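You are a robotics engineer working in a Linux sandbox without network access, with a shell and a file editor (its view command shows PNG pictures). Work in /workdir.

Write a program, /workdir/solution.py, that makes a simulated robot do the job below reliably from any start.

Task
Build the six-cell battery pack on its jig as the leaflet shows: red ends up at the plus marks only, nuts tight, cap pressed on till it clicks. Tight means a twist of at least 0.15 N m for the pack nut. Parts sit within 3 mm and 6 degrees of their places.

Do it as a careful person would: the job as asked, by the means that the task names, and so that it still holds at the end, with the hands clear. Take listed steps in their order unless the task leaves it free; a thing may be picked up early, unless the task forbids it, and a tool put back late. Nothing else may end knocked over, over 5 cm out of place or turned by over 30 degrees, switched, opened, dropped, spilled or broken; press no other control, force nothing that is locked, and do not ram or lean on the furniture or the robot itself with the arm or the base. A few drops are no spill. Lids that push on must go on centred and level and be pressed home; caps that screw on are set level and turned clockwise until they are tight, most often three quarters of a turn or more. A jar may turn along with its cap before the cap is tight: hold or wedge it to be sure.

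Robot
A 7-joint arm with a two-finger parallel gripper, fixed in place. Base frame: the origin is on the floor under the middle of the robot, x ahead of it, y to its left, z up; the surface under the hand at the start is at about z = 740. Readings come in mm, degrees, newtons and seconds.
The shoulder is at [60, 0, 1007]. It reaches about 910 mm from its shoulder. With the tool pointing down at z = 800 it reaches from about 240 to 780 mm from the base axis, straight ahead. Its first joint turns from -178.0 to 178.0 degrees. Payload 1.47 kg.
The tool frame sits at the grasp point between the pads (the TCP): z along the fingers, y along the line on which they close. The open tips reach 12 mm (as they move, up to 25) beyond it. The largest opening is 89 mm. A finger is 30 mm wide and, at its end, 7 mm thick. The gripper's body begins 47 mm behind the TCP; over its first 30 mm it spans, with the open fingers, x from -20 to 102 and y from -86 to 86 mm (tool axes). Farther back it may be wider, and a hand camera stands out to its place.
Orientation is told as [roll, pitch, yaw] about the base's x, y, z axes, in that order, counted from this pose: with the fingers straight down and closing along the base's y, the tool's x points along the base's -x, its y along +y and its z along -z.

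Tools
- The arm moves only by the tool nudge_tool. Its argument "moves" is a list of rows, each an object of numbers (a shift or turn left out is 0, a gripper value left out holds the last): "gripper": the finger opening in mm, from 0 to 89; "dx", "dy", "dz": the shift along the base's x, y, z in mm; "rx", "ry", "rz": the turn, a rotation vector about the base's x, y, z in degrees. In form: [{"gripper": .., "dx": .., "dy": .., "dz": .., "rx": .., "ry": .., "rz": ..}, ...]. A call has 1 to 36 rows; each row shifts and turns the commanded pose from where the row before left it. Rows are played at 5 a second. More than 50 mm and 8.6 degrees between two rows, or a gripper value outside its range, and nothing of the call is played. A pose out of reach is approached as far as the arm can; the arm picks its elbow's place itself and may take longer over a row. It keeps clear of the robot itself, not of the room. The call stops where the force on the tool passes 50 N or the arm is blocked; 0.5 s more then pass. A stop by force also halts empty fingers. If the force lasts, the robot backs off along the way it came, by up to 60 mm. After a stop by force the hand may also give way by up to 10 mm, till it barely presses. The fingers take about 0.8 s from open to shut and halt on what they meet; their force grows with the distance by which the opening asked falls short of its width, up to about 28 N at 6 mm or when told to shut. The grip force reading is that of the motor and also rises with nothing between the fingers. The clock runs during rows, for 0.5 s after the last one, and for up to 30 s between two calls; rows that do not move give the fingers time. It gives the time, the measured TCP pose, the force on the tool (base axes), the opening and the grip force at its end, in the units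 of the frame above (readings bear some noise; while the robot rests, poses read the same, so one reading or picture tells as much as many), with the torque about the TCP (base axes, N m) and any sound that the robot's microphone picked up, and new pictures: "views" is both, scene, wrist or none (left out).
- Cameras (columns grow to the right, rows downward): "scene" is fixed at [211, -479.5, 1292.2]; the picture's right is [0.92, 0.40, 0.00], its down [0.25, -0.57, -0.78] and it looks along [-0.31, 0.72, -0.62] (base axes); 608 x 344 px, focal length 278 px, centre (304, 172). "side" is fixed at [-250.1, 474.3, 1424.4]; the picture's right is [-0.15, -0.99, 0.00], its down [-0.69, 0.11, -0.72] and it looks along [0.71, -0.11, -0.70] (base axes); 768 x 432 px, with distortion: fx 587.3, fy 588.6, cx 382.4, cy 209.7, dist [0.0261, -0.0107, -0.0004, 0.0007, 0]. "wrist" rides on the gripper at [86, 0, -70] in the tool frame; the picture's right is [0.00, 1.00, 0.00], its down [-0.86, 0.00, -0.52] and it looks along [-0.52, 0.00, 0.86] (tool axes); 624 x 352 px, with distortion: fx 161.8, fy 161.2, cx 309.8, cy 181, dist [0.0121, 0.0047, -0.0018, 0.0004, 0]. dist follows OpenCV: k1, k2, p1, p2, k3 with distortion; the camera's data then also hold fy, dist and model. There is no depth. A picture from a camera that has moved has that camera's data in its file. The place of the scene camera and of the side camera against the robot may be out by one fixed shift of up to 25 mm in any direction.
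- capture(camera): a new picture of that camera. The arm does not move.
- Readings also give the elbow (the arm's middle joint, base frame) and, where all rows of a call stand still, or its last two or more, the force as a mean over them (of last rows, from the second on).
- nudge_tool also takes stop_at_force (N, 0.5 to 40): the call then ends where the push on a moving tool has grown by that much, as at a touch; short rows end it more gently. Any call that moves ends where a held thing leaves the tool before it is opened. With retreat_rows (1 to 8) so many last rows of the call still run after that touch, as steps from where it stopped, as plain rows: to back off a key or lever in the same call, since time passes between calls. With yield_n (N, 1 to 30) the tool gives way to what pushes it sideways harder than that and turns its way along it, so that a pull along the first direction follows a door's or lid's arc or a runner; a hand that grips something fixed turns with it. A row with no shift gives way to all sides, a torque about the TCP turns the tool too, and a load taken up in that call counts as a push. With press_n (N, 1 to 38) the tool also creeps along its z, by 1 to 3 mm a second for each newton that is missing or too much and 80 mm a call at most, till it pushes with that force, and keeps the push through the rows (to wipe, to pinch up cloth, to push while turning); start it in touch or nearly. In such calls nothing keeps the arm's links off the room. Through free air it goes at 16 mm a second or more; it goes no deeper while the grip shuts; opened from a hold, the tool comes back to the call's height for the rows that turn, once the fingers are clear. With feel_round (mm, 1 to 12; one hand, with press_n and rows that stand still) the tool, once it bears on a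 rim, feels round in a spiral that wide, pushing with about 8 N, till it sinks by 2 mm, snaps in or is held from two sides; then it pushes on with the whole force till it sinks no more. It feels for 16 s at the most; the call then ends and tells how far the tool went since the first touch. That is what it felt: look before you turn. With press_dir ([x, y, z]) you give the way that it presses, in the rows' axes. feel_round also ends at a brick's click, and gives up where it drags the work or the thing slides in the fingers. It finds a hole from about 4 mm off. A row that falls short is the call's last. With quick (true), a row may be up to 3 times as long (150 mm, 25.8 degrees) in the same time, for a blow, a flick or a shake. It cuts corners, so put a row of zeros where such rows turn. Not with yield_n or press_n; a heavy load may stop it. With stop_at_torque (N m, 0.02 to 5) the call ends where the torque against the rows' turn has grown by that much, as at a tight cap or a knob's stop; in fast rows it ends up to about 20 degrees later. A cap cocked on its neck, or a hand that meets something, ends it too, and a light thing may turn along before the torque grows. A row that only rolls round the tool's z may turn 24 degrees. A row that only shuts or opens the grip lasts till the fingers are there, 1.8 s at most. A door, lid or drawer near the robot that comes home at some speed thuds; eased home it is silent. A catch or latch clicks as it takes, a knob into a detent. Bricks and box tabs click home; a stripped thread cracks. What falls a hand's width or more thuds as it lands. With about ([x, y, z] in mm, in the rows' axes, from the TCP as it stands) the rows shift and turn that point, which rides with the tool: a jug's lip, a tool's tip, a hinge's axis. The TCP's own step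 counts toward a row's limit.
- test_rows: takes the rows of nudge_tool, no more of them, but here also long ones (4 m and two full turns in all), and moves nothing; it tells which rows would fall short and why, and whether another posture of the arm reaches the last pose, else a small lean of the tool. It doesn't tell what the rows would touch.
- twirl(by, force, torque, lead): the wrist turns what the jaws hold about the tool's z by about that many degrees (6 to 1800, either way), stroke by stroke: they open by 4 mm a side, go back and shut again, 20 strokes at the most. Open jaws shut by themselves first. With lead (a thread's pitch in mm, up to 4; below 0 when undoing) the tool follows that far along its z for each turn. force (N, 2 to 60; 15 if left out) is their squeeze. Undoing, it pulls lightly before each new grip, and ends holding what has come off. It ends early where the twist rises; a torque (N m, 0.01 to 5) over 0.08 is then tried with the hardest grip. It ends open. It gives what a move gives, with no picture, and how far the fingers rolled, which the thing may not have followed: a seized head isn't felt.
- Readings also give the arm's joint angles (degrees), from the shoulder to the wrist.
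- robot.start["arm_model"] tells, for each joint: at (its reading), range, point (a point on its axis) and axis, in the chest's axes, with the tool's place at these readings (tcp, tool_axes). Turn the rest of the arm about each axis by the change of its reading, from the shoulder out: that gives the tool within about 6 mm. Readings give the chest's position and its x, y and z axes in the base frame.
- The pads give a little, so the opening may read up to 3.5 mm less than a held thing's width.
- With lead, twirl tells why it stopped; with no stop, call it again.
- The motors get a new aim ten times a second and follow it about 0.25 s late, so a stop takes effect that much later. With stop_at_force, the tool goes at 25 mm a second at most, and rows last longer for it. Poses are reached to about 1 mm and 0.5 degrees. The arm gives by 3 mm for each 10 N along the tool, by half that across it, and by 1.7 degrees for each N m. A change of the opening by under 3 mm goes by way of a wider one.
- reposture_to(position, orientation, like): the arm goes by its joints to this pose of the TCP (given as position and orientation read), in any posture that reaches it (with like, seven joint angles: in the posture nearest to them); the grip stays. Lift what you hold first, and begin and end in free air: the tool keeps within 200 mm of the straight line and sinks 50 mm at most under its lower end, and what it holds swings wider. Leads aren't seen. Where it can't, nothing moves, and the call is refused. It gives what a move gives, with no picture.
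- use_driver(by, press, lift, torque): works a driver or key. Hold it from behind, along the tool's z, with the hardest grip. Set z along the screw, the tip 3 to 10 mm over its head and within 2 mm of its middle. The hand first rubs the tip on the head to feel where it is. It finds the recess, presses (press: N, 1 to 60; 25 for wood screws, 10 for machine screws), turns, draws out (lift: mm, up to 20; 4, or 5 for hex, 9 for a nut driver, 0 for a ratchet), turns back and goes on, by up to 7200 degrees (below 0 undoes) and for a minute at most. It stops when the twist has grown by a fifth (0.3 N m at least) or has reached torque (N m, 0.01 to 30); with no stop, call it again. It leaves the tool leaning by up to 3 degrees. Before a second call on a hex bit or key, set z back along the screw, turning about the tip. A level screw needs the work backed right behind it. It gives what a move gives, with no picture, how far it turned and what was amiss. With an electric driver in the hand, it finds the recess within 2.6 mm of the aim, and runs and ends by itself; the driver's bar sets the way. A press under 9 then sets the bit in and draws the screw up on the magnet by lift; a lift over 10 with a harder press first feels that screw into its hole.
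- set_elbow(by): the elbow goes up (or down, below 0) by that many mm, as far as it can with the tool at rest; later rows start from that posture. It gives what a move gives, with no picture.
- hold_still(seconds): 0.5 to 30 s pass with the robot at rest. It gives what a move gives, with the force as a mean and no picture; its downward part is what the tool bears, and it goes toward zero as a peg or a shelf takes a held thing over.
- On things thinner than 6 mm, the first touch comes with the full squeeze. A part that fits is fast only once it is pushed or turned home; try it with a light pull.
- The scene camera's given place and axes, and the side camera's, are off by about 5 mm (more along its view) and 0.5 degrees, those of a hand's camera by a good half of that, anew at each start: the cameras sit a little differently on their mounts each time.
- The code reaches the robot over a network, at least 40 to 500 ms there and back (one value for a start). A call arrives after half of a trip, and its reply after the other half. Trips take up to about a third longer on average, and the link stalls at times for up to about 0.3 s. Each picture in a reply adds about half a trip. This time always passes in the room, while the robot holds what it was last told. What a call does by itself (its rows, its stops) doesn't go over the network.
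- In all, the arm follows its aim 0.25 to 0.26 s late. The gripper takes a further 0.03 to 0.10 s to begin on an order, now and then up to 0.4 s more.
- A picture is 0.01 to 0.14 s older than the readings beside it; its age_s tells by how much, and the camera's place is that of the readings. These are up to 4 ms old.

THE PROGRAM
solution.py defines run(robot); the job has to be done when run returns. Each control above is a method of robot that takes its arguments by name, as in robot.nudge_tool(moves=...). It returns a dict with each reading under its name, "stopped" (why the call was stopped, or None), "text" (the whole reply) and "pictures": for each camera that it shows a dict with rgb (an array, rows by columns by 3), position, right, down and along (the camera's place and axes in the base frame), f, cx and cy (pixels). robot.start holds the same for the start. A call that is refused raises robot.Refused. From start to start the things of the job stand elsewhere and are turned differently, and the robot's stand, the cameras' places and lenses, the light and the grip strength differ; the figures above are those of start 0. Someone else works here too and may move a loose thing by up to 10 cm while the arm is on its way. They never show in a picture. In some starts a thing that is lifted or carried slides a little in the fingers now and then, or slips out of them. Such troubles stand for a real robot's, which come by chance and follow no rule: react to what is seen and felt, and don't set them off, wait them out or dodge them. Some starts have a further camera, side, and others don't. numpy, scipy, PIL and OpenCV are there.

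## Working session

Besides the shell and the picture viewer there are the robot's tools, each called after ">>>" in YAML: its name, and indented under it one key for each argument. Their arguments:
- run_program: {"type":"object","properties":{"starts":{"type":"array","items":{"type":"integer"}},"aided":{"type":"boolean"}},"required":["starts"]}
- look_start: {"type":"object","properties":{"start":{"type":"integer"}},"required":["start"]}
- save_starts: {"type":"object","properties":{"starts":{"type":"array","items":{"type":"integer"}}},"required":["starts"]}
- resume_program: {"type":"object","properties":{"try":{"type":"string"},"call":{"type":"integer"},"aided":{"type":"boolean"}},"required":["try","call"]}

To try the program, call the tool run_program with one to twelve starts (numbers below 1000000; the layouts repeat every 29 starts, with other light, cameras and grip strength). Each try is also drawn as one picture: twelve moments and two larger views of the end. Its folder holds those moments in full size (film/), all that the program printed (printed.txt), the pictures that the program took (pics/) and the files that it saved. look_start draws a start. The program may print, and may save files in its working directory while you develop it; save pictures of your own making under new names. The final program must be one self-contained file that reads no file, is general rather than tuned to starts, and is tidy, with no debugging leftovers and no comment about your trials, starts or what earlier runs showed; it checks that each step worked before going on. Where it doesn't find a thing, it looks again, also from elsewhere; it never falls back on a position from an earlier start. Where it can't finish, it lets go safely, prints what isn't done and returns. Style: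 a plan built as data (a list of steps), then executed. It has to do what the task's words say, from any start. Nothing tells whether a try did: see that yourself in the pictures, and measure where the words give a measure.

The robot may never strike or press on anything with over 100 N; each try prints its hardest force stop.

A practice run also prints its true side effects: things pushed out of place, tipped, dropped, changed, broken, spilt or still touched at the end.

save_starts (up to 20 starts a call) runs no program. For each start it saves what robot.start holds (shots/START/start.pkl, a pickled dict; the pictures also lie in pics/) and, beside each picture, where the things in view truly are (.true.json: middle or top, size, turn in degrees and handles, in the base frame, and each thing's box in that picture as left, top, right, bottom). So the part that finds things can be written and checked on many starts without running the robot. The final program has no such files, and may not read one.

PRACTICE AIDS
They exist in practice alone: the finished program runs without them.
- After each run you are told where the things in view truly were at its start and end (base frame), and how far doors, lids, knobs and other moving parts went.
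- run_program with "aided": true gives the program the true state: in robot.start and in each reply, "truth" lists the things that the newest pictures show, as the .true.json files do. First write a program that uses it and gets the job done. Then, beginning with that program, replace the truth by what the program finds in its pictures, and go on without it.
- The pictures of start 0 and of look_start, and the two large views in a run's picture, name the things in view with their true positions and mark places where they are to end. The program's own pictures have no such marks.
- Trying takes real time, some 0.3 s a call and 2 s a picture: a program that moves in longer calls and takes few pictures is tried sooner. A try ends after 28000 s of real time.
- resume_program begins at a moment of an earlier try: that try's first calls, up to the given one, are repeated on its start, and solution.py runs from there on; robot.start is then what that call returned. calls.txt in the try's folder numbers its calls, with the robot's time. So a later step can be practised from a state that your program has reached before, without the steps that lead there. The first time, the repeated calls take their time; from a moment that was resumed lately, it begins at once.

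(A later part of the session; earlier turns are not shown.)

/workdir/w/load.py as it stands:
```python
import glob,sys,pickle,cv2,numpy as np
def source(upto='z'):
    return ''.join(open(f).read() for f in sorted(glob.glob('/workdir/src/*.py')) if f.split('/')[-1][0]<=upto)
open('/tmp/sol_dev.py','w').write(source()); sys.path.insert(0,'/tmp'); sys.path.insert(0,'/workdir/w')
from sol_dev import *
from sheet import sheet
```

```bash
cd /workdir; cat src/f_mover.py
```

```text
# ---------------------------------------------------------------- moving among the things

Grasp = namedtuple("Grasp", "cost hold point width opening")
Move = namedtuple("Move", "cost grasp start goal blockers")
PITCHES = (0, 12, -12, 25, -25, 40, -40)
SITES_TRIED, PATIENCE = 16, 6000
STANDOFF = 40.0
HEADROOM = 105.0
RELEASE = 10.0


@functools.cache
def grasps_of(shape, with_rough):
    """Families of ways to grip a shape, one for each attitude of the hand; a hold is the tool's pose in the part's frame."""
    families = []
    for (point, across, width, bites, cost, rough), side, face, pitch in grid(shape.grips, (1, -1), range(0, 360, 90), PITCHES):
        if with_rough or not rough:
            y, z = side * across, spin(across, face + pitch) @ np.roll(across, 1)
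            axes = np.c_[np.cross(y, z), y, z]
            family = [Grasp(cost + abs(pitch) / 30 + bites[bite] + 9 / spare + abs(aside) / 3,
                            pose(point + axes @ (aside, 0, bite - tip_reach(width)), axes), point, width, width + spare)
                      for bite, spare, aside in grid(bites, (18, 9), (0, 5, -5, 9, -9))]
            families.append(sorted(family, key=lambda grasp: grasp.cost))
    return families


def lean_cost(tools):
    """A cost for the hand's lean in each of the poses."""
    lean = np.degrees(np.arccos(np.clip(-tools[:, 2, 2], -1, 1)))
    return np.where((lean < 80) & (np.abs(tools[:, 2, 1]) < 0.8), (lean / 20) ** 1.5, np.inf)


def way_out(T):
    """The most upward direction in which the fingers slide off what is between them."""
    return unit(Z - T[:3, 1] * T[2, 1])


class Mover:
    """Chooses grips and routes that keep the hand, and what it holds, off everything else."""

    def __init__(self, robot):
        self.arm, self.bench = Arm(robot), Bench()
        self.kinematics = self.arm.kinematics
        self.held = self.hold = None

    def body(self, opening):
        hand = hand_solids(opening)
        return hand + self.held.shape.solids.at(inverse(self.hold)) if self.held else hand

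    def rise(self, T, height, step):
        """Poses from T up to that height, as straight as the arm's reach allows."""
        climb = max(height - T[2, 3], 0)
        return [T] + self.kinematics.within_reach(shifted(T, h * Z) for h in np.linspace(0, climb, int(climb / step) + 2)[1:])

    def travel(self, target, opening=None):
        """Up as far as needed, across, and down to the target."""
        between, within_reach, start = self.kinematics.between, self.kinematics.within_reach, self.arm.aim
        obstacles = self.bench.obstacles(self.held)
        body = self.body(max(opening or 0, self.arm.opening))
        lowest = max(start[2, 3], target[2, 3])
        if gap(start, target)[0] > 60:
            lowest = max(lowest, *(T[2, 3] + TABLE + HEADROOM - body.bounds(T)[0][2] for T in (start, target)))
        for height in np.arange(lowest, max(lowest + 1, 1120), 15):
            up, over = within_reach(shifted(T, (height - T[2, 3]) * Z) for T in (start, target))
            if obstacles.gaps(body, [up] + within_reach(between(up, over, 25))).min() > 14:
                break
        else:
            raise Trouble("there is no clear way")
        step = 30 if self.held else 45
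        if gap(start, up)[0] > 2:
            self.arm.go(self.rise(start, height, step)[1:] + [up])
        self.arm.go(within_reach(between(up, over, step)) + self.rise(target, height, 25)[::-1] + [target], opening)

    def crowding(self, obstacles, T, grasp, opening, movable):
        """The cost of bringing the hand to T and closing it from that opening, and the movable things in its way."""
        shut = T @ pose((0, 0, tip_reach(grasp.width) - tip_reach(opening)))
        gaps = np.inf
        for poses in ([shut], [shifted(T, d * way_out(T)) for d in (18, STANDOFF)]):
            gaps = np.minimum(gaps, obstacles.gaps(hand_solids(opening), poses, 12.0))
            blockers = [thing for thing, distance in zip(obstacles.things, gaps) if distance < 2 and thing in movable]
            fixed = np.array([thing not in blockers for thing in obstacles.things] + [True, False])
            if gaps[fixed].min() < 0.5:
                return np.inf, []
        return (((12 - gaps[fixed]) / 5) ** 2).sum() + 50 * len(blockers), blockers

    def efforts(self, family, sites):
        """For each grasp of the family and each (cost, pose) of the part, the cost with the arm's effort added."""
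        tools = np.array([T for _, T in sites])[None] @ np.array([grasp.hold for grasp in family])[:, None]
        lowest = (tools[..., 2, :3] @ hand_solids(family[0].width).corners().T).min(2) + tools[..., 2, 3]
        costs = np.where(lowest > TABLE + 1, lean_cost(tools[0]) + [cost for cost, _ in sites], np.inf)
        possible = np.isfinite(costs).any(0)
        if possible.any():
            costs[:, possible] += self.kinematics.strain(tools[0, possible])
        return costs

    def roomiest(self, obstacles, grasp, opening, sites, costs, movable, bound):
        """The site at which the grasp costs least, if less than the bound: its cost, its pose and what is in the way."""
        best = (np.inf, None, [])
        for i in np.argsort(costs)[:SITES_TRIED]:
            if costs[i] >= min(best[0], bound):
                break
            cost, blockers = self.crowding(obstacles, sites[i][1] @ grasp.hold, grasp, opening, movable)
            if costs[i] + cost < best[0]:
                best = (costs[i] + cost, sites[i][1], blockers)
        return best

    def in_the_way(self, thing, T, heights, margin, movable):
        """The movable things that the thing would meet at these heights over the pose T."""
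        gaps = Obstacles(movable, np.zeros((0, 3))).gaps(thing.shape.solids, [shifted(T, h * Z) for h in heights])
        return [other for other, distance in zip(movable, gaps) if distance < margin]

    def choose(self, thing, goals, movable, rough=False):
        """The best grip that takes the thing to one of the goals, given as (cost, pose), or None."""
        if not goals:
            return None
        starts = [(0, thing.T @ twin) for twin in thing.shape.twins[:None if thing.shape.round else 1]]
        here, there = self.bench.obstacles(), self.bench.obstacles(thing)
        ends, families = [np.array([T for _, T in sites]) for sites in (starts, goals)], grasps_of(thing.shape, rough)
        least = [family[0].cost + sum(lean_cost(poses @ family[0].hold).min() for poses in ends) for family in families]
        best = Move(np.inf, None, None, None, [])
        for i in np.argsort(least):
            if least[i] + min(cost for cost, _ in goals) >= best.cost or here.tests + there.tests > PATIENCE:
                break
            for grasp, picks, places in zip(families[i], self.efforts(families[i], starts), self.efforts(families[i], goals)):
                if grasp.cost + picks.min() + places.min() < best.cost:
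                    spare = best.cost - grasp.cost
                    pick, start, near = self.roomiest(here, grasp, grasp.opening, starts, picks, movable, spare - places.min())
                    if pick < spare:
                        place, goal, far = self.roomiest(there, grasp, grasp.width + RELEASE, goals, places, movable, spare - pick)
                        if pick + place < spare:
                            best = Move(grasp.cost + pick + place, grasp, start, goal, far + near)
        if best.grasp is None:
            return None
        return best._replace(blockers=self.in_the_way(thing, best.goal, (0, 15, 30, 45), 4.0, movable)
                             + self.in_the_way(thing, thing.T, (6, 15, 30), -2.0, movable) + best.blockers)

    def free_places(self, thing, up, keep_off=(), wanted=None):
        """Poses on bare bench, as (cost, pose), in which the thing rests with that axis of its own up.

        If another axis is to be turned up next, there should be room for the hand on that side.
        """
        shape, bench = thing.shape, self.bench
        stance = pose(R=swing(up, Z))
        stance = shifted(stance, (*-apply(stance, shape.middle)[:2], -apply(stance, shape.skin)[:, 2].min()))
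        outline = apply(stance, shape.skin[::max(1, len(shape.skin) // 60)])
        spots = np.array(grid(*(np.arange(-360, 361, 20) + c for c in bench.jig.T[:2, 3]), [TABLE]))
        outward = (spots - self.kinematics.shoulder) * (1, 1, 0)
        costs = np.linalg.norm(spots - thing.middle, axis=1) / 150 + np.maximum(np.abs(np.linalg.norm(outward, axis=1) - 480) - 100, 0) / 50
        others = solids_of(bench.others(thing))
        costs += np.maximum(70 - solids_of([bench.jig, *keep_off]).clearance(spots), 0) / 8
        costs += np.maximum(50 - np.minimum(bench.room(spots), others.clearance(spots)), 0) / 10
        places = []
        while len(places) < 200 and np.isfinite(costs.min()):
            i, before = np.argmin(costs), len(places)
            for yaw in range(0, 360, 30):
                footprint, T = apply(level(spots[i], yaw), outline), level(spots[i], yaw) @ stance
                if bench.room(footprint).min() > 10 and others.clearance(footprint).min() > 18:
                    side = np.zeros(3) if wanted is None else T[:3, :3] @ wanted * (1, 1, 0)
                    tight = np.maximum(50 - others.clearance(spots[i] + 20 * Z + np.outer((50, 100), side)), 0).sum() / 20
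                    places.append((costs[i] + 4 * max(side @ unit(outward[i]) + 0.5, 0) + tight, T))
            costs[np.linalg.norm(spots - spots[i], axis=1) < (35 if len(places) > before else 1)] = np.inf
        return places
```

```bash
cd /workdir; cat src/g_scout.py src/h_handler.py
```

```text
# ---------------------------------------------------------------- looking

# Camera places in the jig's frame, the camera's side, and its pitch. Each high one gives a stereo pair.
SURVEY = (((-30, -110, 280), 180, 25), ((-250, -110, 300), 180, 25), ((-220, 30, 300), 180, 30),
          ((-70, -20, 190), 180, 5), ((70, -20, 190), 0, 5), ((60, 30, 280), 0, 20), ((200, -100, 300), 0, 25))
CAMERA_AXES = np.array([[0.0, 1.0, 0.0], [-0.86, 0.0, -0.52], [-0.52, 0.0, 0.86]])
SURE = 0.42
FLOORS = (0, 30, 76)  # What a fallen part may lie on: the bench, the holder, the top of the pack.


class Scout(Mover):
    """Finds the things with the hand camera and keeps track of them."""

    def photo(self):
        """Takes a photo, and doubts the things that it should show but doesn't."""
        photo = self.arm.photo()
        if self.held:
            self.held.T = self.arm.tool @ inverse(self.hold)
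        for thing in self.bench.others(self.held):
            if not thing.placed and np.linalg.norm(thing.middle - photo.eye) < 260:
                edges, colours, amount = evidence(thing, [photo], solids_of(self.bench.others(thing)))
                thing.doubtful |= amount > 25 and edges < 0.25 and colours < 0.4
        return photo

    def look(self, targets, count=2, beyond=72.0, subject=None, facing=None, earlier=()):
        """Photos of the target points, so far beyond the fingers, from sides well apart from each other and earlier ones."""
        point = (targets.min(0) + targets.max(0)) / 2
        outward = self.kinematics.bearing(point)
        views, costs = [], []
        for side, pitch, out in grid(range(-140, 141, 28), (0, 20, -15, 40), (0, 60, -60, 120, -120)):
            R = hand_axes(outward + side, pitch)
            views.append(pose(point - R @ (10, 0, beyond) + spin(Z, outward) @ (out, 0, 0), R))
            costs.append(abs(pitch) / 25 + abs(out) / 30)
        costs = costs + self.kinematics.strain(views)
        eyes = np.array([apply(T, CAMERA) for T in views])
        if facing is not None:
            costs += 25 * np.maximum(0.75 - unit(eyes - point) @ facing, 0)
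        obstacles, blockers = self.bench.obstacles(), solids_of(self.bench.others(subject))
        hand, photos = finger_solids(OPEN) + PALM, []
        for _ in range(count):
            order = costs + [gap(T, self.arm.aim)[1] / 120 for T in views]
            for photo in [*earlier, *photos]:
                order += [max(55 - angle(eye - point, photo.eye - point), 0) / 6 for eye in eyes]
            best = (np.inf, None)
            for i in np.argsort(order):
                if order[i] >= best[0]:
                    break
                q = (apply(inverse(views[i]), targets) - CAMERA) @ CAMERA_AXES.T
                seen = (np.abs(q[:, :2]) < q[:, 2:] * (1.5, 0.85)).all(1)
                seen &= ~(blockers + hand.at(views[i])).hide(eyes[i], targets)
                cost = order[i] + 12 * (1 - seen.mean())
                if cost < best[0] and obstacles.gaps(hand_solids(OPEN), [views[i]]).min() > 14:
                    best = (cost, views[i])
            if best[1] is not None:
                self.travel(best[1], OPEN)
                photos.append(self.photo())
        if not photos and beyond < 200:
            return self.look(targets, count, beyond + 50, subject, facing, earlier)
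        return photos

    def look_at(self, thing, count=2):
        return self.look(apply(thing.T, thing.shape.spots[:, :3]), count, subject=thing)

    def spot_jig(self, photos, centre, reach):
        """The best match for the jig; where its arrow is hidden, that is taken to face the robot."""
        best = Thing(JIG, level(centre))
        for _, T in Hull(photos, centre, reach, 4, 20).guesses(JIG, 4):
            for twin in (T, T @ level((0, 0, 0), 180)):
                jig = Thing(JIG, twin)
                fit([jig], photos, [Prior(on_bench(jig).T, (8, 8, 1), (0.1, 0.1, 5))])
                edges, colours, _ = evidence(jig, photos)
                jig.score = edges + 0.3 * colours + 0.03 * np.sign(jig.T[:2, 1] @ jig.T[:2, 3]) - 0.03
                best = max(best, jig, key=lambda thing: thing.score)
        return best

    def find_jig(self):
        """Rises to a good posture and looks round from there until it sees the jig."""
        arm, shoulder = self.arm, self.kinematics.shoulder
        jig = self.spot_jig([arm.photo(arm.robot.start)], (400, 100, TABLE), 520)
        rise = max(1040 - arm.aim[2, 3], 0)
        arm.follow([shifted(arm.aim, rise * share * Z) for share in np.linspace(0, 1, int(rise / 40) + 2)], OPEN)
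        first = np.clip(self.kinematics.bearing(arm.aim[:3, 3]), -20, 50)
        for bearing in (first, 45, 10, -25):
            T = pose(shoulder * (1, 1, 0) + spin(Z, bearing) @ (400, 0, 1020), hand_axes(bearing + 90, 20))
            arm.reposture(T) if bearing is first else arm.glide(T)
            if jig.score < 0.75:
                jig = max(jig, self.spot_jig([arm.photo()], (400, 100, TABLE), 520), key=lambda thing: thing.score)
            if jig.score >= 0.75:
                break
        if jig.score < 0.6:
            raise Trouble("the jig wasn't found")
        self.bench.jig, self.bench.things = jig, [jig]

    def sweep_bench(self):
        """Photos of all the bench round the jig, and its stereo pairs."""
        jig, photos, pairs = self.bench.jig, [], []
        for place, side, pitch in SURVEY:
            R = hand_axes(heading(jig.T[:3, 0]) + side, pitch)
            views = [pose(apply(jig.T, place + step * Y) - R @ CAMERA, R) for step in ((0, 50) if place[2] > 200 else (0,))]
            if self.kinematics.solve(views)[1].min() > -5:
                for T in views:
                    self.travel(T, OPEN)
                    photos.append(self.arm.photo())
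                if len(views) == 2:
                    pairs.append(photos[-2:])
        return photos, pairs

    def calibrate(self, photos):
        """Finds the jig's place and the camera's mount together, from several first guesses."""
        jig, lens, tries = self.bench.jig, self.arm.lens, []
        start = self.spot_jig(photos, jig.middle, 220).T
        for x, y in grid((-5, 0, 5), (-3, 3)):
            jig.T, lens.mount = start @ pose((x, y, 0)), np.eye(4)
            fit([jig], photos, [on_bench(jig)], (8, 6, 5, 4, 3, 2, 2), lens=lens)
            tries.append((evidence(jig, photos)[0], jig.T, lens.mount))
        jig.score, jig.T, lens.mount = max(tries, key=lambda entry: entry[0])
        if jig.score < 0.5:
            raise Trouble("the jig isn't seen clearly")

    def survey(self):
        """Calibrates the camera on the jig, and takes stock of the parts and of all that stands about."""
        bench, jig = self.bench, self.bench.jig
        photos, pairs = self.sweep_bench()
        self.calibrate(photos)
        for pair in pairs:
            bench.add_clutter(stereo(*pair), photos)
        bench.fence_in()
        hull = Hull(photos, jig.middle, 400, 4)
        bench.map_bare(hull)
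        bench.things = [jig]
        for shape, count, tries in KIT:
            found = [thing for thing in detect(shape, tries, hull, photos, bench.things, wanted=count) if bench.covers(thing)]
            found.sort(key=lambda thing: np.linalg.norm(thing.middle - jig.middle) > 360 and thing.score < 0.55)
            bench.things += found[:count]
            for thing in found[:count]:
                thing.doubtful = bool(shape.grips) and thing.score < 0.55
            if shape.grips:
                bench.missing += [Thing(shape, None) for _ in range(len(found), count)]
        firm = [thing for thing in bench.things if thing.score > 0.55 and not thing.shape.small]
        priors = [Prior(thing.T, 2, 0.5) if thing.shape.grips else on_bench(thing) for thing in firm]
        fit(firm, photos, priors, (3, 2, 2), [solids_of(bench.others(thing)) for thing in firm], self.arm.lens)
        for thing in bench.things:
            if not thing.doubtful:
                bench.claim(thing)

    def examine(self, thing, T):
        """Looks closely for the thing at and round T; if it is there, notes its pose and gives the photos."""
        shape, bench, photos = thing.shape, self.bench, []
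        for _ in range(3):
            guess = Thing(shape, T)
            photos += self.look(apply(T, shape.spots[:, :3]), 3 if shape.small and not photos else 2, subject=thing, earlier=photos)
            hull = Hull(photos, guess.middle, 130, 3, floor=max(-sunk(guess) - 22, 0))
            found = [other for other in detect(shape, 2, hull, photos, bench.others(thing), [T])
                     if bench.covers(other) and other.likeness > 0.25
                     and other.score > SURE * (0.7 if np.linalg.norm(other.middle - guess.middle) < 25 else 1)]
            self.log("examine", thing, guess, found)
            if not found:
                return None
            T, score = found[0].T, found[0].score
            if np.linalg.norm(found[0].middle - guess.middle) > 25:
                photos = []
            elif score > SURE + 0.1 * (len(photos) < 4):
                thing.T, thing.score, thing.doubtful = T, score, False
                bench.claim(thing)
                return photos
        return None

    def candidates(self, thing, photos, centre, reach, count):
        """The likeliest poses of the thing round the centre, on the bench or on the pack."""
        bench, found = self.bench, []
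        for floor in FLOORS if bench.all(HOLDER, True) else FLOORS[:1]:
            hull = Hull(photos, bench.jig.middle, 130, 3, floor=floor) if floor else Hull(photos, centre, reach, 4)
            found += detect(thing.shape, 2 if floor else count, hull, photos, bench.others(thing))
        return [other.T for other in sorted(found, key=lambda other: -other.merit) if other.merit > 0.27 and bench.covers(other)]

    def leads(self, thing, thorough):
        """Poses in which the thing may be: as last known, then from ever wider looks."""
        bench = self.bench
        if thing.T is not None:
            last = thing.middle
            yield thing.T
            yield from self.candidates(thing, self.look(last[None], 3, 170), last, 240, 5)[:2]
        if thorough:
            yield from self.candidates(thing, self.sweep_bench()[0], bench.jig.middle, ZONE, 12)[:4]

    def locate(self, thing, thorough=True):
        """Finds a loose thing, and gives close photos of it."""
        for T in self.leads(thing, thorough):
            photos = self.examine(thing, T)
            if photos:
                if thing in self.bench.missing:
                    self.bench.missing.remove(thing)
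                    self.bench.things.append(thing)
                return photos
            if thing in self.bench.things:
                self.bench.things.remove(thing)
                self.bench.missing.append(thing)
        thing.T = None
        raise Trouble(f"the {thing.shape.name} wasn't found")

    def settle_doubts(self):
        for thing in [thing for thing in self.bench.things if thing.doubtful]:
            try:
                self.locate(thing, False)
            except Trouble as trouble:
                print(f"Looking round: {trouble}.")

    def log(self, *what):
        pass


# ---------------------------------------------------------------- picking up and putting down

SEATED = 2.4


def squared(hold, grasp):
    """A hold as the closing fingers leave it: with the thing square to them and midway between them."""
    R = swing(hold[:3, 1], grasp.hold[:3, 1]) @ hold[:3, :3]
    return pose(grasp.point - R @ (apply(inverse(hold), grasp.point) * (1, 0, 1)), R)


class Handler(Scout):
    """Takes things from where they lie to where they should be."""

    grasp = None

    def loose(self, *but):
        return [thing for thing in self.bench.others(*but) if thing.shape.grips and not thing.placed]

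    def withdraw(self, distance=STANDOFF):
        arm = self.arm
        arm.lose_aim()
        if not arm.line(shifted(arm.aim, distance * way_out(arm.aim)), 10, stop_at_force=15):
            raise Trouble(f"the hand can't draw back: {arm.stopped}")

    def pick(self, thing, move, photos):
        arm, name, grasp = self.arm, thing.shape.name, move.grasp
        thing.T = move.start
        T = thing.T @ grasp.hold
        self.travel(shifted(T, STANDOFF * way_out(T)), grasp.opening)
        photo, blockers = self.photo(), solids_of(self.bench.others(thing))
        edges, _, amount = evidence(thing, [photo], blockers)
        self.log("standoff", thing, edges, amount)
        if amount > 10 and edges < 0.2:
            raise Trouble(f"the {name} is no longer where it was")
        fit([thing], photos + [photo], [Prior(thing.T, 1, (0.3, 0.3, 1))], (2, 2), [blockers])
        T = thing.T @ grasp.hold
        for distance in (15, 0):
            if not arm.line(shifted(T, distance * way_out(T)), 5, stop_at_force=4) and gap(arm.tool, T)[0] > 2.5:
                raise Trouble(f"the fingers met something on the way to the {name}")
            arm.lose_aim()
        hold = squared(inverse(thing.T) @ arm.tool, grasp)
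        if not -4.5 < arm.grip(0, 2) - grasp.width < 2:
            width = arm.opening
            arm.grip(grasp.opening)
            raise Trouble(f"the fingers shut to {width:.0f} mm, which isn't the {name}")
        self.held, self.hold, self.grasp = thing, hold, grasp
        self.log("gripped", thing)
        if not arm.line(shifted(arm.aim, 26 * Z), 5, stop_at_force=12) or not self.holding():
            raise Trouble(f"the {name} didn't come up with the hand")

    def holding(self):
        return self.held is not None and self.arm.opening > max(self.grasp.width - 6, 2)

    def feel_hold(self):
        if not self.holding():
            raise Trouble(f"the {self.held.shape.name} slipped out")

    def check_hold(self):
        """Looks at the held thing, corrects the hold if it has slid or turned between the pads, and gives the photo."""
        self.feel_hold()
        photo, thing = self.photo(), self.held
        across, out, believed = photo.tool[:3, 1], way_out(photo.tool), thing.T
        axes, point = np.c_[np.cross(across, out), across, out], apply(believed, self.grasp.point)
        shift, tilt = (0.25, 0.4) if thing.shape.long else (0.1, 0.03)
        fit([thing], [photo], [Prior(believed, shift, tilt)], (2, 2))
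        tries = [(evidence(thing, [photo])[0], thing.T)]
        for drop, turn in grid((3, 8, 14), (0, 8, -8, 20, -20)):
            R = spin(across, turn)
            thing.T = pose(point - R @ point - drop * out, R) @ believed
            fit([thing], [photo], [Prior(thing.T, (shift, shift, 3), (tilt, 5 if turn else tilt, tilt), axes)], (4, 3, 2, 2))
            tries.append((evidence(thing, [photo])[0] - (0.3 if turn else 0.1) - 0.003 * drop, thing.T))
        thing.T = max(tries, key=lambda entry: entry[0])[1]
        self.log("hold", thing, believed, tries[0][0], max(entry[0] for entry in tries[1:]) + 0.15)
        self.hold = inverse(thing.T) @ photo.tool
        return photo

    def hover(self, goal, entry):
        """Carries the held thing to well over where it may first meet something, and gives a photo from there."""
        self.travel(shifted(goal @ self.hold, (entry + 25) * Z))
        return self.check_hold()

    def approach(self, goal, entry):
        """Brings the held thing to just over where it may first meet something; gives the tool's pose at the goal."""
        arm, name, T = self.arm, self.held.shape.name, goal @ self.hold
        if self.bench.obstacles(self.held).gaps(hand_solids(self.grasp.width), [T]).min() < -1:
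            raise Trouble(f"the {name} has shifted too far in the fingers")
        for height in (entry + 25, entry + 13, entry + 4):
            if not arm.line(shifted(T, height * Z), 4, stop_at_force=4):
                break
            arm.lose_aim()
        return T

    def lower(self, goal, entry):
        """Lowers the held thing till it bears, feeling for its seat if it stops short; gives by how much it did."""
        arm, T, short = self.arm, self.approach(goal, entry), np.inf
        rounds = (2, 3) if self.held.shape is NUT else (3, 4, 5)
        for radius in (*rounds, None):
            arm.line(shifted(arm.aim, (T[2, 3] - arm.aim[2, 3] - 12) * Z), 2.5, stop_at_force=6 if entry else 2.5)
            arm.lose_aim()
            self.feel_hold()
            before, short = short, arm.tool[2, 3] - T[2, 3]
            self.log("lower", self.held, T)
            if short < SEATED or not entry or not radius or short < entry - 3 and before - short < 0.7:
                return short
            arm.follow([arm.aim] * 3, press_n=10, feel_round=radius, press_dir=[0, 0, -1])
            arm.lose_aim()

    def let_go(self):
        thing, self.held = self.held, None
        thing.T = self.arm.tool @ inverse(self.hold)
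        self.arm.grip(self.grasp.width + RELEASE, 2)
        self.withdraw()

    def set_down(self, goal):
        thing = self.held
        self.hover(goal, 0)
        if self.lower(goal, 0) > 12:
            raise Trouble(f"the {thing.shape.name} met something where it was to be set down")
        self.let_go()

    def fetch(self, thing, goals, inspect=None, pending=()):
        """Picks the thing up, to go to one of the goals, after clearing the way; gives that goal.

        goals gives (cost, pose) pairs. A thing that no one grip takes there is first set down in a handier way.
        """
        for _ in range(6):
            photos = self.locate(thing)
            if inspect:
                inspect(thing, photos)
            self.settle_doubts()
            wanted = goals()
            move = self.choose(thing, wanted, self.loose(thing, *pending))
            self.log("move", thing, move)
            if move is None:
                self.restage(thing, wanted[0][1][2, :3] if wanted else Z, photos)
            elif move.blockers:
                self.clear_away(move.blockers[0], [thing, *pending])
            else:
                self.pick(thing, move, photos)
                return move.goal
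        raise Trouble(f"no way was found to take the {thing.shape.name}")

    def clear_away(self, thing, pending):
        self.set_down(self.fetch(thing, lambda: self.free_places(thing, resting_axis(thing.shape, thing.T)[1], pending), None, pending))

    def restage(self, thing, up, photos):
        """Sets the thing down on bare bench, with the axis up, or as near to that as one grip allows."""
        for axis in sorted([*thing.shape.ups, *thing.shape.leans], key=lambda axis: -axis @ up):
            move = self.choose(thing, self.free_places(thing, axis, wanted=up), [], rough=True)
            self.log("move", thing, move)
            if move:
                self.pick(thing, move, photos)
                return self.set_down(move.goal)
        self.bench.claim(thing, 40)
        raise Trouble(f"the {thing.shape.name} can't be gripped where it lies")

    def note_drop(self):
        """Takes the thing that was held to lie below the hand, and doubts what it may have hit."""
        thing, self.held = self.held, None
        thing.T = self.arm.tool @ inverse(self.hold)
        below = solids_of(self.bench.others(thing))
        while sunk(thing) < -2 and below.clearance(apply(thing.T, thing.shape.skin)).min() > 0:
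            thing.T = shifted(thing.T, -2 * Z)
        for other in self.loose():
            other.doubtful |= np.linalg.norm(other.middle - thing.middle) < thing.shape.radius + other.shape.radius + 40

    def recover(self):
        """Gets the hand free and empty, and the arm back into its usual posture."""
        arm = self.arm
        if self.held and not self.holding():
            self.note_drop()
        if arm.tool[2, 3] < TABLE + 170:
            self.withdraw()
        if self.kinematics.misplaced(arm.reading["joint angles"], arm.tool):
            self.reset_posture()
        if self.held:
            thing = self.held
            self.check_hold()
            grasp, places = self.grasp._replace(hold=self.hold), self.free_places(thing, thing.T[2, :3])
            costs = self.efforts([grasp], places)[0] if places else []
            _, goal, _ = self.roomiest(self.bench.obstacles(thing), grasp, grasp.width + RELEASE, places, costs, [], np.inf)
            if goal is None:
                raise Trouble(f"there is no place for the {thing.shape.name}")
            self.set_down(goal)

    def abandon(self):
        """Lowers what is still held straight down till it bears, lets go, and starts afresh from the usual posture."""
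        arm = self.arm
        arm.lose_aim()
        if self.held:
            self.held.T = arm.tool @ inverse(self.hold)
            arm.line(shifted(arm.aim, (sunk(self.held) - 5) * Z), 5, stop_at_force=3)
            self.let_go()
        self.reset_posture()

    def stand_clear(self):
        self.arm.lose_aim()
        self.arm.follow(self.rise(self.arm.aim, 1000, 30))

    def reset_posture(self):
        arm = self.arm
        self.stand_clear()
        bearing = self.kinematics.bearing(arm.aim[:3, 3])
        arm.reposture(pose(self.kinematics.shoulder * (1, 1, 0) + spin(Z, bearing) @ (400, 0, 1020), hand_axes(bearing, 10)))
```

```bash
cd /workdir; cat src/i_builder.py; cat w/t19.py; cat w/nt.sh; cat w/dev.py
```

```text
# ---------------------------------------------------------------- the job

# Heights in the holder's frame: where each part's origin ends, and how far over that it first meets the pack.
SEATS = {CELL: (SLOT_FLOOR + 35, 22.0), SPACER: (SHOULDER, 25.0), BOARD: (SLOT_FLOOR + 70, 13.0), NUT: (81.4, 5.6), CAP: (80.0, 10.5)}
NUT_HOME = SEATS[BOARD][0] + BOARD_TOP
PITCH, TWIST, LEAST_TWIST = 0.8, 0.24, 0.17
FLIP = pose(R=spin(X, 180))


class Builder(Handler):
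    """The steps of the leaflet. Each one raises Trouble unless it has seen or felt that it worked."""

    def __init__(self, robot):
        super().__init__(robot)
        self.marks, self.parts, self.turned = None, {}, {}

    @property
    def pack(self):
        return self.bench.all(HOLDER)[0].T

    def take_stock(self):
        self.find_jig()
        self.survey()

    def next_part(self, shape, merit=lambda thing: thing.score):
        self.settle_doubts()
        found = self.bench.all(shape, False)
        return max(found, key=merit) if found else next(thing for thing in self.bench.missing if thing.shape is shape)

    def sits(self, thing, goal, photos, felt=False):
        """Whether the photos show the thing at the goal, where its height may have been felt; if so, it counts as placed."""
        seen, blockers = Thing(thing.shape, goal), solids_of(self.bench.others(thing))
        wanted = seen.middle
        fit([seen], photos, [Prior(goal, (2, 2, 0.1), (0.3, 0.3, 1)) if felt else Prior(goal, 4, 5)], (3, 2, 2), [blockers])
        seen.score = score_of(seen, photos, blockers)[0]
        off = np.linalg.norm(seen.middle - wanted)
        lean = angle(seen.T[:3, 2], goal[:3, 2]) if thing.shape.round else gap(seen.T, goal)[1]
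        self.log("sits", seen, off, lean)
        thing.placed = seen.score > 0.33 and off < 3 and lean < (2 if thing.shape.long else 8)
        if thing.placed:
            thing.T, thing.doubtful = goal, False
        return thing.placed

    def track_pack(self, photo, point):
        """Follows the pack, which has some play in the jig, as the photo shows it at the point; gives its shift."""
        placed = [thing for thing in self.bench.things if thing.placed]
        total, weights = np.zeros(3), 1.0
        for thing in [thing for thing in placed if thing.shape.long]:
            seen, blockers = Thing(thing.shape, thing.T), solids_of(self.bench.others(thing))
            spread = fit([seen], [photo], [Prior(thing.T, (1.5, 1.5, 0.05), (0.02, 0.02, 0.3))], (3, 2, 2), [blockers])
            weight = evidence(seen, [photo], blockers)[0] / (spread[:2].max() ** 2 + 0.04)
            total, weights = total + weight * (apply(seen.T @ inverse(thing.T), point) - point), weights + weight
        shift = total / weights * (1, 1, 0)
        self.log("track", shift, weights)
        for thing in placed:
            thing.T = shifted(thing.T, shift)
        return shift

    def on_post(self, nut, goal):
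        """Whether the held nut is round its post, and hasn't slid down beside it."""
        photo = self.photo()
        post = goal[:3, 3] + self.track_pack(photo, goal[:3, 3])
        fit([nut], [photo], [Prior(nut.T, (1.5, 1.5, 0.2), 3)], (3, 2, 2))
        self.log("on post", nut.T[:3, 3] - post)
        return np.linalg.norm((nut.T[:3, 3] - post)[:2]) < 3.2

    def install(self, thing, seat, entry, inspect=None, press=None):
        """Puts the thing on its seat, and sees that it sits there."""
        name = thing.shape.name
        goal = self.fetch(thing, lambda: [(0, seat @ twin) for twin in thing.shape.twins], inspect)
        for _ in range(3):
            goal = shifted(goal, self.track_pack(self.hover(goal, entry), goal[:3, 3]))
            short = self.lower(goal, entry)
            if short < entry - 3 and (thing.shape is not NUT or self.on_post(thing, goal)):
                break
            self.withdraw(20)
        else:
            raise Trouble(f"the {name} doesn't go in")
        if press:
            press()
        self.let_go()
        thing.T = goal
        if not (short < SEATED and self.sits(thing, goal, [self.photo()], True) or self.sits(thing, goal, self.look_at(thing))):
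            raise Trouble(f"the {name} doesn't sit in its place")

    def seat(self, shape, x=0.0):
        return self.pack @ pose((x, 0, SEATS[shape][0]))

    def read_marks(self, holder, photos):
        """Turns the holder's frame so that the marks are on its -y side."""
        blockers = solids_of(self.bench.others(holder))
        for side in (None, -1, 1):
            if side:
                face = apply(holder.T, grid(SLOTS, [15.5 * side], [16]))
                photos = photos + self.look(face, 1, 72, holder, side * holder.T[:3, 1])
            front, back = (redness(holder, photos, side, blockers) for side in (-1, 1))
            self.log("marks", front, back)
            for values, other, turn in ((front, back, 0), (back, front, 180)):
                if (values > 0.2).sum() >= 2 or side == 1 and (other < 0.1).sum() >= 4 and not (other > 0.2).any():
                    holder.T = holder.T @ level((0, 0, 0), turn)
                    return
        raise Trouble("the holder's marks can't be read")

    def place_holder(self):
        holder, seat = self.next_part(HOLDER), self.bench.jig.T @ pose((0, 0, JIG_TOP))
        self.install(holder, seat, 12.0, self.read_marks)
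        photos = self.look(apply(seat, grid(SLOTS, [-15.5], [16])), 2, 72, holder, -seat[:3, 1])
        blockers = solids_of(self.bench.others(holder))
        holder.T = seat
        fit([holder], photos, [Prior(seat, (0.7, 0.7, 0.05), (0.02, 0.02, 0.4))], (2, 2), [blockers])
        marks = redness(holder, photos, -1, blockers)
        self.log("pack", inverse(seat) @ holder.T, marks)
        if np.isnan(marks).any() or (marks > 0.2).sum() != 3:
            holder.placed = False
            raise Trouble("three plus marks don't show on the arrow's side")
        self.marks = marks > 0.2

    def place_cell(self, plus, number):
        """The cell in that slot of those marked plus (red end up), or of the others (red end down)."""
        x = np.array(SLOTS)[self.marks == plus][number]
        up = 1 if plus else -1
        cell = self.next_part(CELL, lambda cell: 300 * round(up * cell.T[2, 2]) - np.linalg.norm(cell.middle - self.pack[:3, 3]))
        self.install(cell, self.seat(CELL, x) @ (np.eye(4) if plus else FLIP), SEATS[CELL][1])

    def place_plate(self, shape):
        self.install(self.next_part(shape), self.seat(shape), SEATS[shape][1])

    def place_nut(self, post):
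        nut = self.next_part(NUT)
        self.install(nut, self.seat(NUT, post), SEATS[NUT][1])
        self.parts[post], self.turned[post] = nut, 0.0

    def stand_over_nut(self, post):
        """The open fingers round the nut, with the tool on the post's axis."""
        arm, nut = self.arm, self.parts[post]
        height = max(SEATS[NUT][0] - PITCH * self.turned[post] / 360, NUT_HOME)
        nut.T = self.pack @ pose((post, 0, height))
        place = nut.T[:3, 3] + (tip_reach(2 * NUT_RADIUS) + NUT_COLLAR) * Z
        T = pose(place, hand_axes(self.kinematics.bearing(place)))
        if gap(arm.tool, T)[0] > 5:
            self.travel(shifted(T, 35 * Z), 2 * NUT_RADIUS + 14)
            arm.line(shifted(T, 14 * Z), 5, stop_at_force=4)
        else:
            T = pose(place, swing(arm.tool[:3, 2], -Z) @ arm.tool[:3, :3])
        for _ in range(2):
            arm.lose_aim()
            arm.line(T, 4, stop_at_force=4)
        if gap(arm.tool, T)[0] > 3:
            raise Trouble("the fingers don't get round the nut")

    def twirl(self, post, by):
        """Screws the nut on; gives the twist at which that ended early, or 0."""
        self.stand_over_nut(post)
        reply = self.arm.call("twirl", by=max(by, 30), force=20, torque=TWIST, lead=PITCH)
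        self.arm.lose_aim()
        self.turned[post] += reply.get("fingers rolled", 0)
        self.log("twirl", reply)
        why = reply["stopped"] or ""
        if "hold nothing" in why:
            self.parts[post].placed = False
            raise Trouble("the nut isn't on its post")
        told = re.search(r"([\d.]+) N m", why)
        return TWIST if "torque asked for" in why else float(told[1]) if told else 0.0

    def resists(self, post):
        """Whether the nut withstands the least twist that counts as tight, in one slow turn of the hand."""
        arm = self.arm
        self.stand_over_nut(post)
        arm.grip(0, 2)
        free = arm.follow([pose(arm.aim[:3, 3], spin(Z, -turn) @ arm.aim[:3, :3]) for turn in np.arange(1, 31) * 1.5],
                          stop_at_torque=LEAST_TWIST)
        why = arm.stopped
        self.log("resists", why)
        arm.grip(2 * NUT_RADIUS + 12, 2)
        arm.lose_aim()
        return not free and "torque" in why

    def run_down(self, post):
        """Screws the nut on till it is just clear of the board, which then still lies level."""
        wanted = (SEATS[NUT][0] - NUT_HOME - 0.8) / PITCH * 360
        for _ in range(4):
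            if self.turned[post] > wanted - 30 or self.twirl(post, wanted - self.turned[post]):
                break
        self.withdraw()

    def tighten(self, post):
        full = (SEATS[NUT][0] - NUT_HOME) / PITCH * 360
        for _ in range(7):
            twist = self.twirl(post, min(max(full - self.turned[post], 0) + 400, 1800))
            if twist > LEAST_TWIST or (twist or self.turned[post] > full + 350) and self.resists(post):
                break
        else:
            raise Trouble("the nut doesn't get tight")
        self.withdraw()
        nut = self.parts[post]
        if not self.sits(nut, self.pack @ pose((post, 0, NUT_HOME)), self.look_at(nut)):
            raise Trouble("the nut is stiff but not down on the board")

    def find_opening(self, cap, photos):
        """Turns the cap's frame so that its open end is at the bottom."""
        ends = {end: end * cap.T[:3, 2] for end in (1, -1) if end * cap.T[2, 2] > -0.5}
        for facing in ends.values():
            if len(ends) > 1:
                photos = photos + self.look(cap.middle[None], 1, 55, cap, facing)
        top, bottom = (np.nan_to_num(hollowness(cap, photos, end), nan=0.08) for end in (1, -1))
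        self.log("opening", top, bottom)
        if top > bottom:
            cap.T = cap.T @ pose((0, 0, CAP_TOP)) @ FLIP

    def press_cap(self):
        arm = self.arm
        for force in (14, 20, 26):
            if "snap" not in arm.heard:
                arm.follow([arm.aim] * 8, press_n=force, press_dir=[0, 0, -1])
                arm.lose_aim()
                self.log("press", force)
        if "snap" not in arm.heard:
            raise Trouble("the cap didn't click")

    def place_cap(self):
        board = self.bench.all(BOARD)[0]
        blockers = solids_of(self.bench.others(board))
        fit([board], self.look_at(board), [Prior(board.T, (0.7, 0.7, 0.2), (0.2, 0.1, 0.4))], (2, 2), [blockers])
        seat = level((*board.T[:2, 3], self.seat(CAP)[2, 3]), heading(board.T[:3, 0]))
        self.arm.heard = ""
        self.install(self.next_part(CAP), seat, SEATS[CAP][1], self.find_opening, self.press_cap)


Step = namedtuple("Step", "text action arguments")

PLAN = [
    Step("find the jig and the parts", Builder.take_stock, ()),
    Step("put the holder in the jig", Builder.place_holder, ()),
    *(Step(f"put in cell {n + 1} with its red end up", Builder.place_cell, (True, n)) for n in range(3)),
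    *(Step(f"put in cell {n + 1} with its red end down", Builder.place_cell, (False, n)) for n in range(3)),
    Step("put on the spacer", Builder.place_plate, (SPACER,)),
    Step("put on the contact board", Builder.place_plate, (BOARD,)),
    Step("put on the first nut", Builder.place_nut, (POSTS[0],)),
    Step("run the first nut down", Builder.run_down, (POSTS[0],)),
    Step("put on the second nut", Builder.place_nut, (POSTS[1],)),
    Step("tighten the second nut", Builder.tighten, (POSTS[1],)),
    Step("tighten the first nut", Builder.tighten, (POSTS[0],)),
    Step("make sure that the second nut is still tight", Builder.tighten, (POSTS[1],)),
    Step("press on the cap", Builder.place_cap, ()),
    Step("take the hand clear", Builder.stand_clear, ()),
]
ATTEMPTS = 7


def attempt(builder, step):
    """Tries a step, and again after each trouble; tells whether it was done."""
    for _ in range(ATTEMPTS):
        try:
            step.action(builder, *step.arguments)
            return True
        except Trouble as trouble:
            print(f"Trying to {step.text}: {trouble}.")
        for remedy in (builder.recover, builder.recover, builder.abandon):
            try:
                remedy()
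                break
            except Trouble as trouble:
                print(f"Freeing the hand: {trouble}.")
    return False


def build(builder):
    for number, step in enumerate(PLAN):
        builder.log("step", step.text)
        if not attempt(builder, step):
            attempt(builder, PLAN[-1])
            print("Not done: " + "; ".join(step.text for step in PLAN[number:-1]) + ".")
            return
    print("The pack is built.")
from dev import *
import time
def show(B,th,mv,t):
    print('   %.1fs'%(time.process_time()-t),'none' if mv is None else 'cost %.1f grasp %.1f w %.0f open %.0f tilt %.0f>%.0f part tilt %.0f>%.0f goal %s %s'%(mv.cost,mv.grasp.cost,mv.grasp.width,mv.grasp.opening,angle((mv.start@mv.grasp.hold)[:3,2],-Z),angle((mv.goal@mv.grasp.hold)[:3,2],-Z),tilt_of(mv.start),tilt_of(mv.goal),mv.goal[:3,3].round(),[b.shape.name for b in mv.blockers]))
def rest(shape,up,xy,yaw):
    st=pose(R=spin(Z,yaw)@swing(up,Z)); return shifted(st,np.r_[np.array(xy)-apply(st,shape.middle)[:2],TABLE-apply(st,shape.skin)[:,2].min()])
def chain(B,th,seat,up=Z):
    for k in range(5):
        t=time.process_time(); mv=B.choose(th,[(0,seat@tw) for tw in th.shape.twins],B.loose(th))
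        if mv: show(B,th,mv,t); return True
        for axis in sorted([*th.shape.ups,*th.shape.leans],key=lambda a:-a@up):
            mv=B.choose(th,B.free_places(th,axis,wanted=up),[],rough=True)
            if mv: break
        show(B,th,mv,t)
        if not mv: return False
        ups=th.shape.ups; u=ups[np.argmax(ups@axis+0.01*(ups@up))]
        if th.shape in(SPACER,BOARD) and axis@Z>0.5: u=Z
        if th.shape is BOARD and axis@Z<-0.5: u=axis
        T=turned(th.shape,mv.goal,swing(mv.goal[:3,:3]@u,Z)); th.T=T; th.T=shifted(T,sunk(th)*Z)
if __name__=='__main__':
    R='../runs/025_start34'
    for xy,up,yaw in (((635,336),-Z,0),((581,553),Y,-104),((560,470),Y,135),((300,420),-Z,0)):
        B=builder_at(R,400); nut=B.bench.all(NUT,False)[0]; nut.T=rest(NUT,up,xy,yaw); print('nut',xy,up); chain(B,nut,B.seat(NUT,82))
    for xy,up,yaw in (((600,420),-Z,0),((600,420),X,100),((600,420),Y,130),((600,420),Z,130)):
        B=builder_at(R,400); th=B.bench.all(CAP,False)[0]; th.T=rest(CAP,up,xy,yaw); print('cap',xy,up); chain(B,th,B.seat(CAP))
    for xy,up,yaw in (((560,480),Y,-45),((560,480),spin(X,135)@Z,-45),((560,480),-Z,-45)):
        B=builder_at(R,296); th=B.bench.all(BOARD,False)[0]; th.T=rest(BOARD,up,xy,yaw); print('board',xy,up); chain(B,th,B.seat(BOARD))
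    B=builder_at(R,275); th=B.bench.all(SPACER,False)[0]; th.T=rest(SPACER,Y,(560,480),-45); print('spacer'); chain(B,th,B.seat(SPACER))
    for up,yaw in ((Z,0),(Y,0),(Y,90),(Y,180),(Y,270)):
        B=builder_at(R,184); th=B.bench.all(CELL,False)[0]; th.T=rest(CELL,up,(560,480),yaw); print('cell',up,yaw); chain(B,th,B.seat(CELL,60)@FLIP,-Z)
    for up in (Z,Y,-Y):
        B=builder_at(R,30); th=B.bench.all(HOLDER)[0]; th.T=rest(HOLDER,up,(540,490),-45); print('holder',up); chain(B,th,B.bench.jig.T@pose((0,0,8)))
#!/bin/bash
# compact notes: nt.sh RUN FROM TO [exclude-regex]
awk -v a=${2:-0} -v b=${3:-99999} '{n=substr($1,2)+0; if(n>=a&&n<=b)print}' /workdir/runs/$1/notes.txt | grep -v -E "${4:-zzzz}" | sed -e 's/\.0\([],]\)/\1/g' -e 's/, /,/g' -e 's/ dyaw 0//g' -e 's/ blockers \[\]//' -e 's/; the commanded.*//' -e 's/Trying to [^:]*: //' | cut -c1-170
from load import *
from scipy.spatial.transform import Rotation as Rot
R0=np.diag([-1.,1.,-1.])
def tool_of(r): return pose(r['position'],Rot.from_euler('xyz',r['orientation'],degrees=True).as_matrix()@R0)
def photos_of(run,lens=None):
    lens=lens or Lens(); out=[]; last=None
    for t,r in pickle.load(open(run+'/log.pkl','rb')):
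        if not r: continue
        if 'position' in r: last=r
        if 'wrist' in r.get('pictures',{}):
            p=Photo(r['pictures']['wrist'],tool_of(last),last['gripper_width'],lens); p.tag=t; p.reply=r; out.append(p)
    return out,lens
PAL=np.array([[255,0,0],[255,128,0],[255,255,0],[0,200,0],[0,0,255],[0,0,0],[220,220,220],[160,150,110],[110,140,160],[255,0,255]],np.uint8)
def draw(photo,things,sc=2,crop=None,blockers=Solids(),hand=False,labels=False,gamma=0.75):
    im=PAL[photo.labels] if labels else (255*(photo.rgb/255.)**gamma).astype(np.uint8)
    im=cv2.resize(im[:,:,::-1],None,fx=sc,fy=sc,interpolation=cv2.INTER_NEAREST if labels else cv2.INTER_CUBIC)
    if hand:
        cs,_=cv2.findContours(cv2.resize(photo.hand.astype(np.uint8),None,fx=sc,fy=sc,interpolation=0),cv2.RETR_LIST,cv2.CHAIN_APPROX_NONE); cv2.drawContours(im,cs,-1,(255,0,255),1)
    for t in things:
        rows=t.shape.outline(apply(inverse(t.T),photo.eye)); px,seen=photo.shows(apply(t.T,rows[:,:3]),t.solids+blockers)
        for u,v in px[seen]:
            cv2.circle(im,(int(((u+.5)*sc-.5)*16),int(((v+.5)*sc-.5)*16)),14,(0,255,0),-1,cv2.LINE_AA,4)
    if crop is not None:
        if len(crop)==2:
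            u,v=photo.project(np.array(crop[0],float))[0]; h=crop[1]
            return cv2.getRectSubPix(im,(int(2*h*sc),int(2*h*sc)),(float(np.clip(u,0,623)*sc),float(np.clip(v,0,351)*sc)))
        im=im[int(crop[1]*sc):int(crop[3]*sc),int(crop[0]*sc):int(crop[2]*sc)].copy()
    return im
def desc(T): return '%s yaw %.2f tilt %.2f'%(np.round(T[:3,3],2),heading(T[:3,0]),tilt_of(T))
NAMES={'cell holder':'holder','battery cell':'cell','cell spacer':'spacer','contact board':'board','pack nut':'nut','connector cap':'cap','cell stand':'stand','nut board':'nut tray','pack parts board':'tray'}
def truth_of(P):
    T={}
    for p in P:
        for t in p.reply.get('truth',[]):
            if t['name'] in NAMES: T[(t['name'],tuple(np.round(np.array(t['centre'])/4)))]=t
    return list(T.values())
def versus(th,TR):
    c=[t for t in TR if NAMES[t['name']]==th.shape.name]
    if not c: return '?'
    t=min(c,key=lambda t:np.linalg.norm(th.middle-t['centre'])); d=th.middle-t['centre']
    if np.linalg.norm(d)>15: return 'FALSE'
    return 'd%s dyaw %.0f tilt %.0f/%d'%(np.round(d,1),wrap(heading(th.T[:3,0])-t['yaw']),tilt_of(th.T),t['tilt'])
def find_jig0(P):
    H=Hull(P,(400,100),520,4,20); out=[]
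    for sc,T in H.guesses(JIG,4):
        yaw=heading(T[:3,0])+(180 if T[:2,1]@T[:2,3]<0 else 0)
        j=Thing(JIG,level(np.r_[T[:2,3],740],yaw)); fit([j],P,[Prior(j.T,(8,8,1),(.1,.1,5))],(4,3,2,2)); e=evidence(j,P); out.append((e[0]+0.3*e[1],j))
    return max(out,key=lambda o:o[0])[1]
def ortho(photo,T,xs,ys,z,res=0.5):
    gx,gy=np.meshgrid(np.arange(xs[0],xs[1],res),np.arange(ys[1],ys[0],-res))
    px,_=photo.project(apply(T,np.stack([gx,gy,0*gx+z],-1)))
    im=cv2.remap(photo.rgb,px[...,0].astype(np.float32),px[...,1].astype(np.float32),cv2.INTER_CUBIC)[:,:,::-1].copy()
    for x in range(int(np.ceil(xs[0]/50))*50,xs[1],50):
        cv2.line(im,(int((x-xs[0])/res),0),(int((x-xs[0])/res),6),(0,255,255)); cv2.putText(im,str(x),(int((x-xs[0])/res)+2,26),0,0.35,(0,255,255))
    for y in range(int(np.ceil(ys[0]/50))*50,ys[1],50):
        cv2.line(im,(0,int((ys[1]-y)/res)),(6,int((ys[1]-y)/res)),(0,255,255)); cv2.putText(im,str(y),(8,int((ys[1]-y)/res)+4),0,0.35,(0,255,255))
    return im
NAMES.update({'cell stand':'cell stand','pack parts board':'parts tray'})
SH={s.name:s for s in (JIG,STAND,TRAY,PEGBOARD,HOLDER,CELL,SPACER,BOARD,NUT,CAP)}
def zoom(P,point,things=(),half=30,sc=3,n=4,labels=False):
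    Q=sorted([p for p in P if p.shows(np.array([point],float),margin=12)[1][0]],key=lambda p:np.linalg.norm(p.eye-point))[:n]
    return [draw(p,things,sc,(point,half),labels=labels) for p in Q]+[np.zeros((2*half*sc,2*half*sc,3),np.uint8)]*(n-len(Q))
def photos_at(run,idx,mount=None):
    L=pickle.load(open(run+'/log.pkl','rb')); lens=Lens(); out=[]; last=None
    if mount is not None: lens.mount=mount
    for i,(t,r) in enumerate(L):
        if 'position' in r: last=r
        if i in idx and 'wrist' in r.get('pictures',{}):
            p=Photo(r['pictures']['wrist'],tool_of(last),last['gripper_width'],lens); p.tag=t; p.reply=r; p.i=i; out.append(p)
    return out,lens
class Fake:
    Refused=Exception
    def __init__(s,st): s.start=st
def builder_at(run,call,first=None):
    S=pickle.load(open(run+'/states.pkl','rb')); st=pickle.loads(S[max(k for k in S if k<=call)])
    L=pickle.load(open(run+'/log.pkl','rb')); s0=pickle.load(open((first or run)+'/log.pkl','rb'))[0][1]
    B=Builder(Fake(dict(s0,**[r for _,r in L[:call+1] if 'position' in r][-1]))); b=B.bench
    for n,T,sc,pl,d in st['things']:
        t=Thing(SH[n],T); t.score,t.placed,t.doubtful=sc,pl,d; b.things.append(t)
    b.jig=b.things[0]; b.missing=[Thing(SH[n],T) for n,T in st['missing']]; b.clutter=st['clutter']; b.bare,b.corner,b.step=st['bare']
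    B.arm.lens.mount=st['mount']; B.marks=st['marks']
    return B
```

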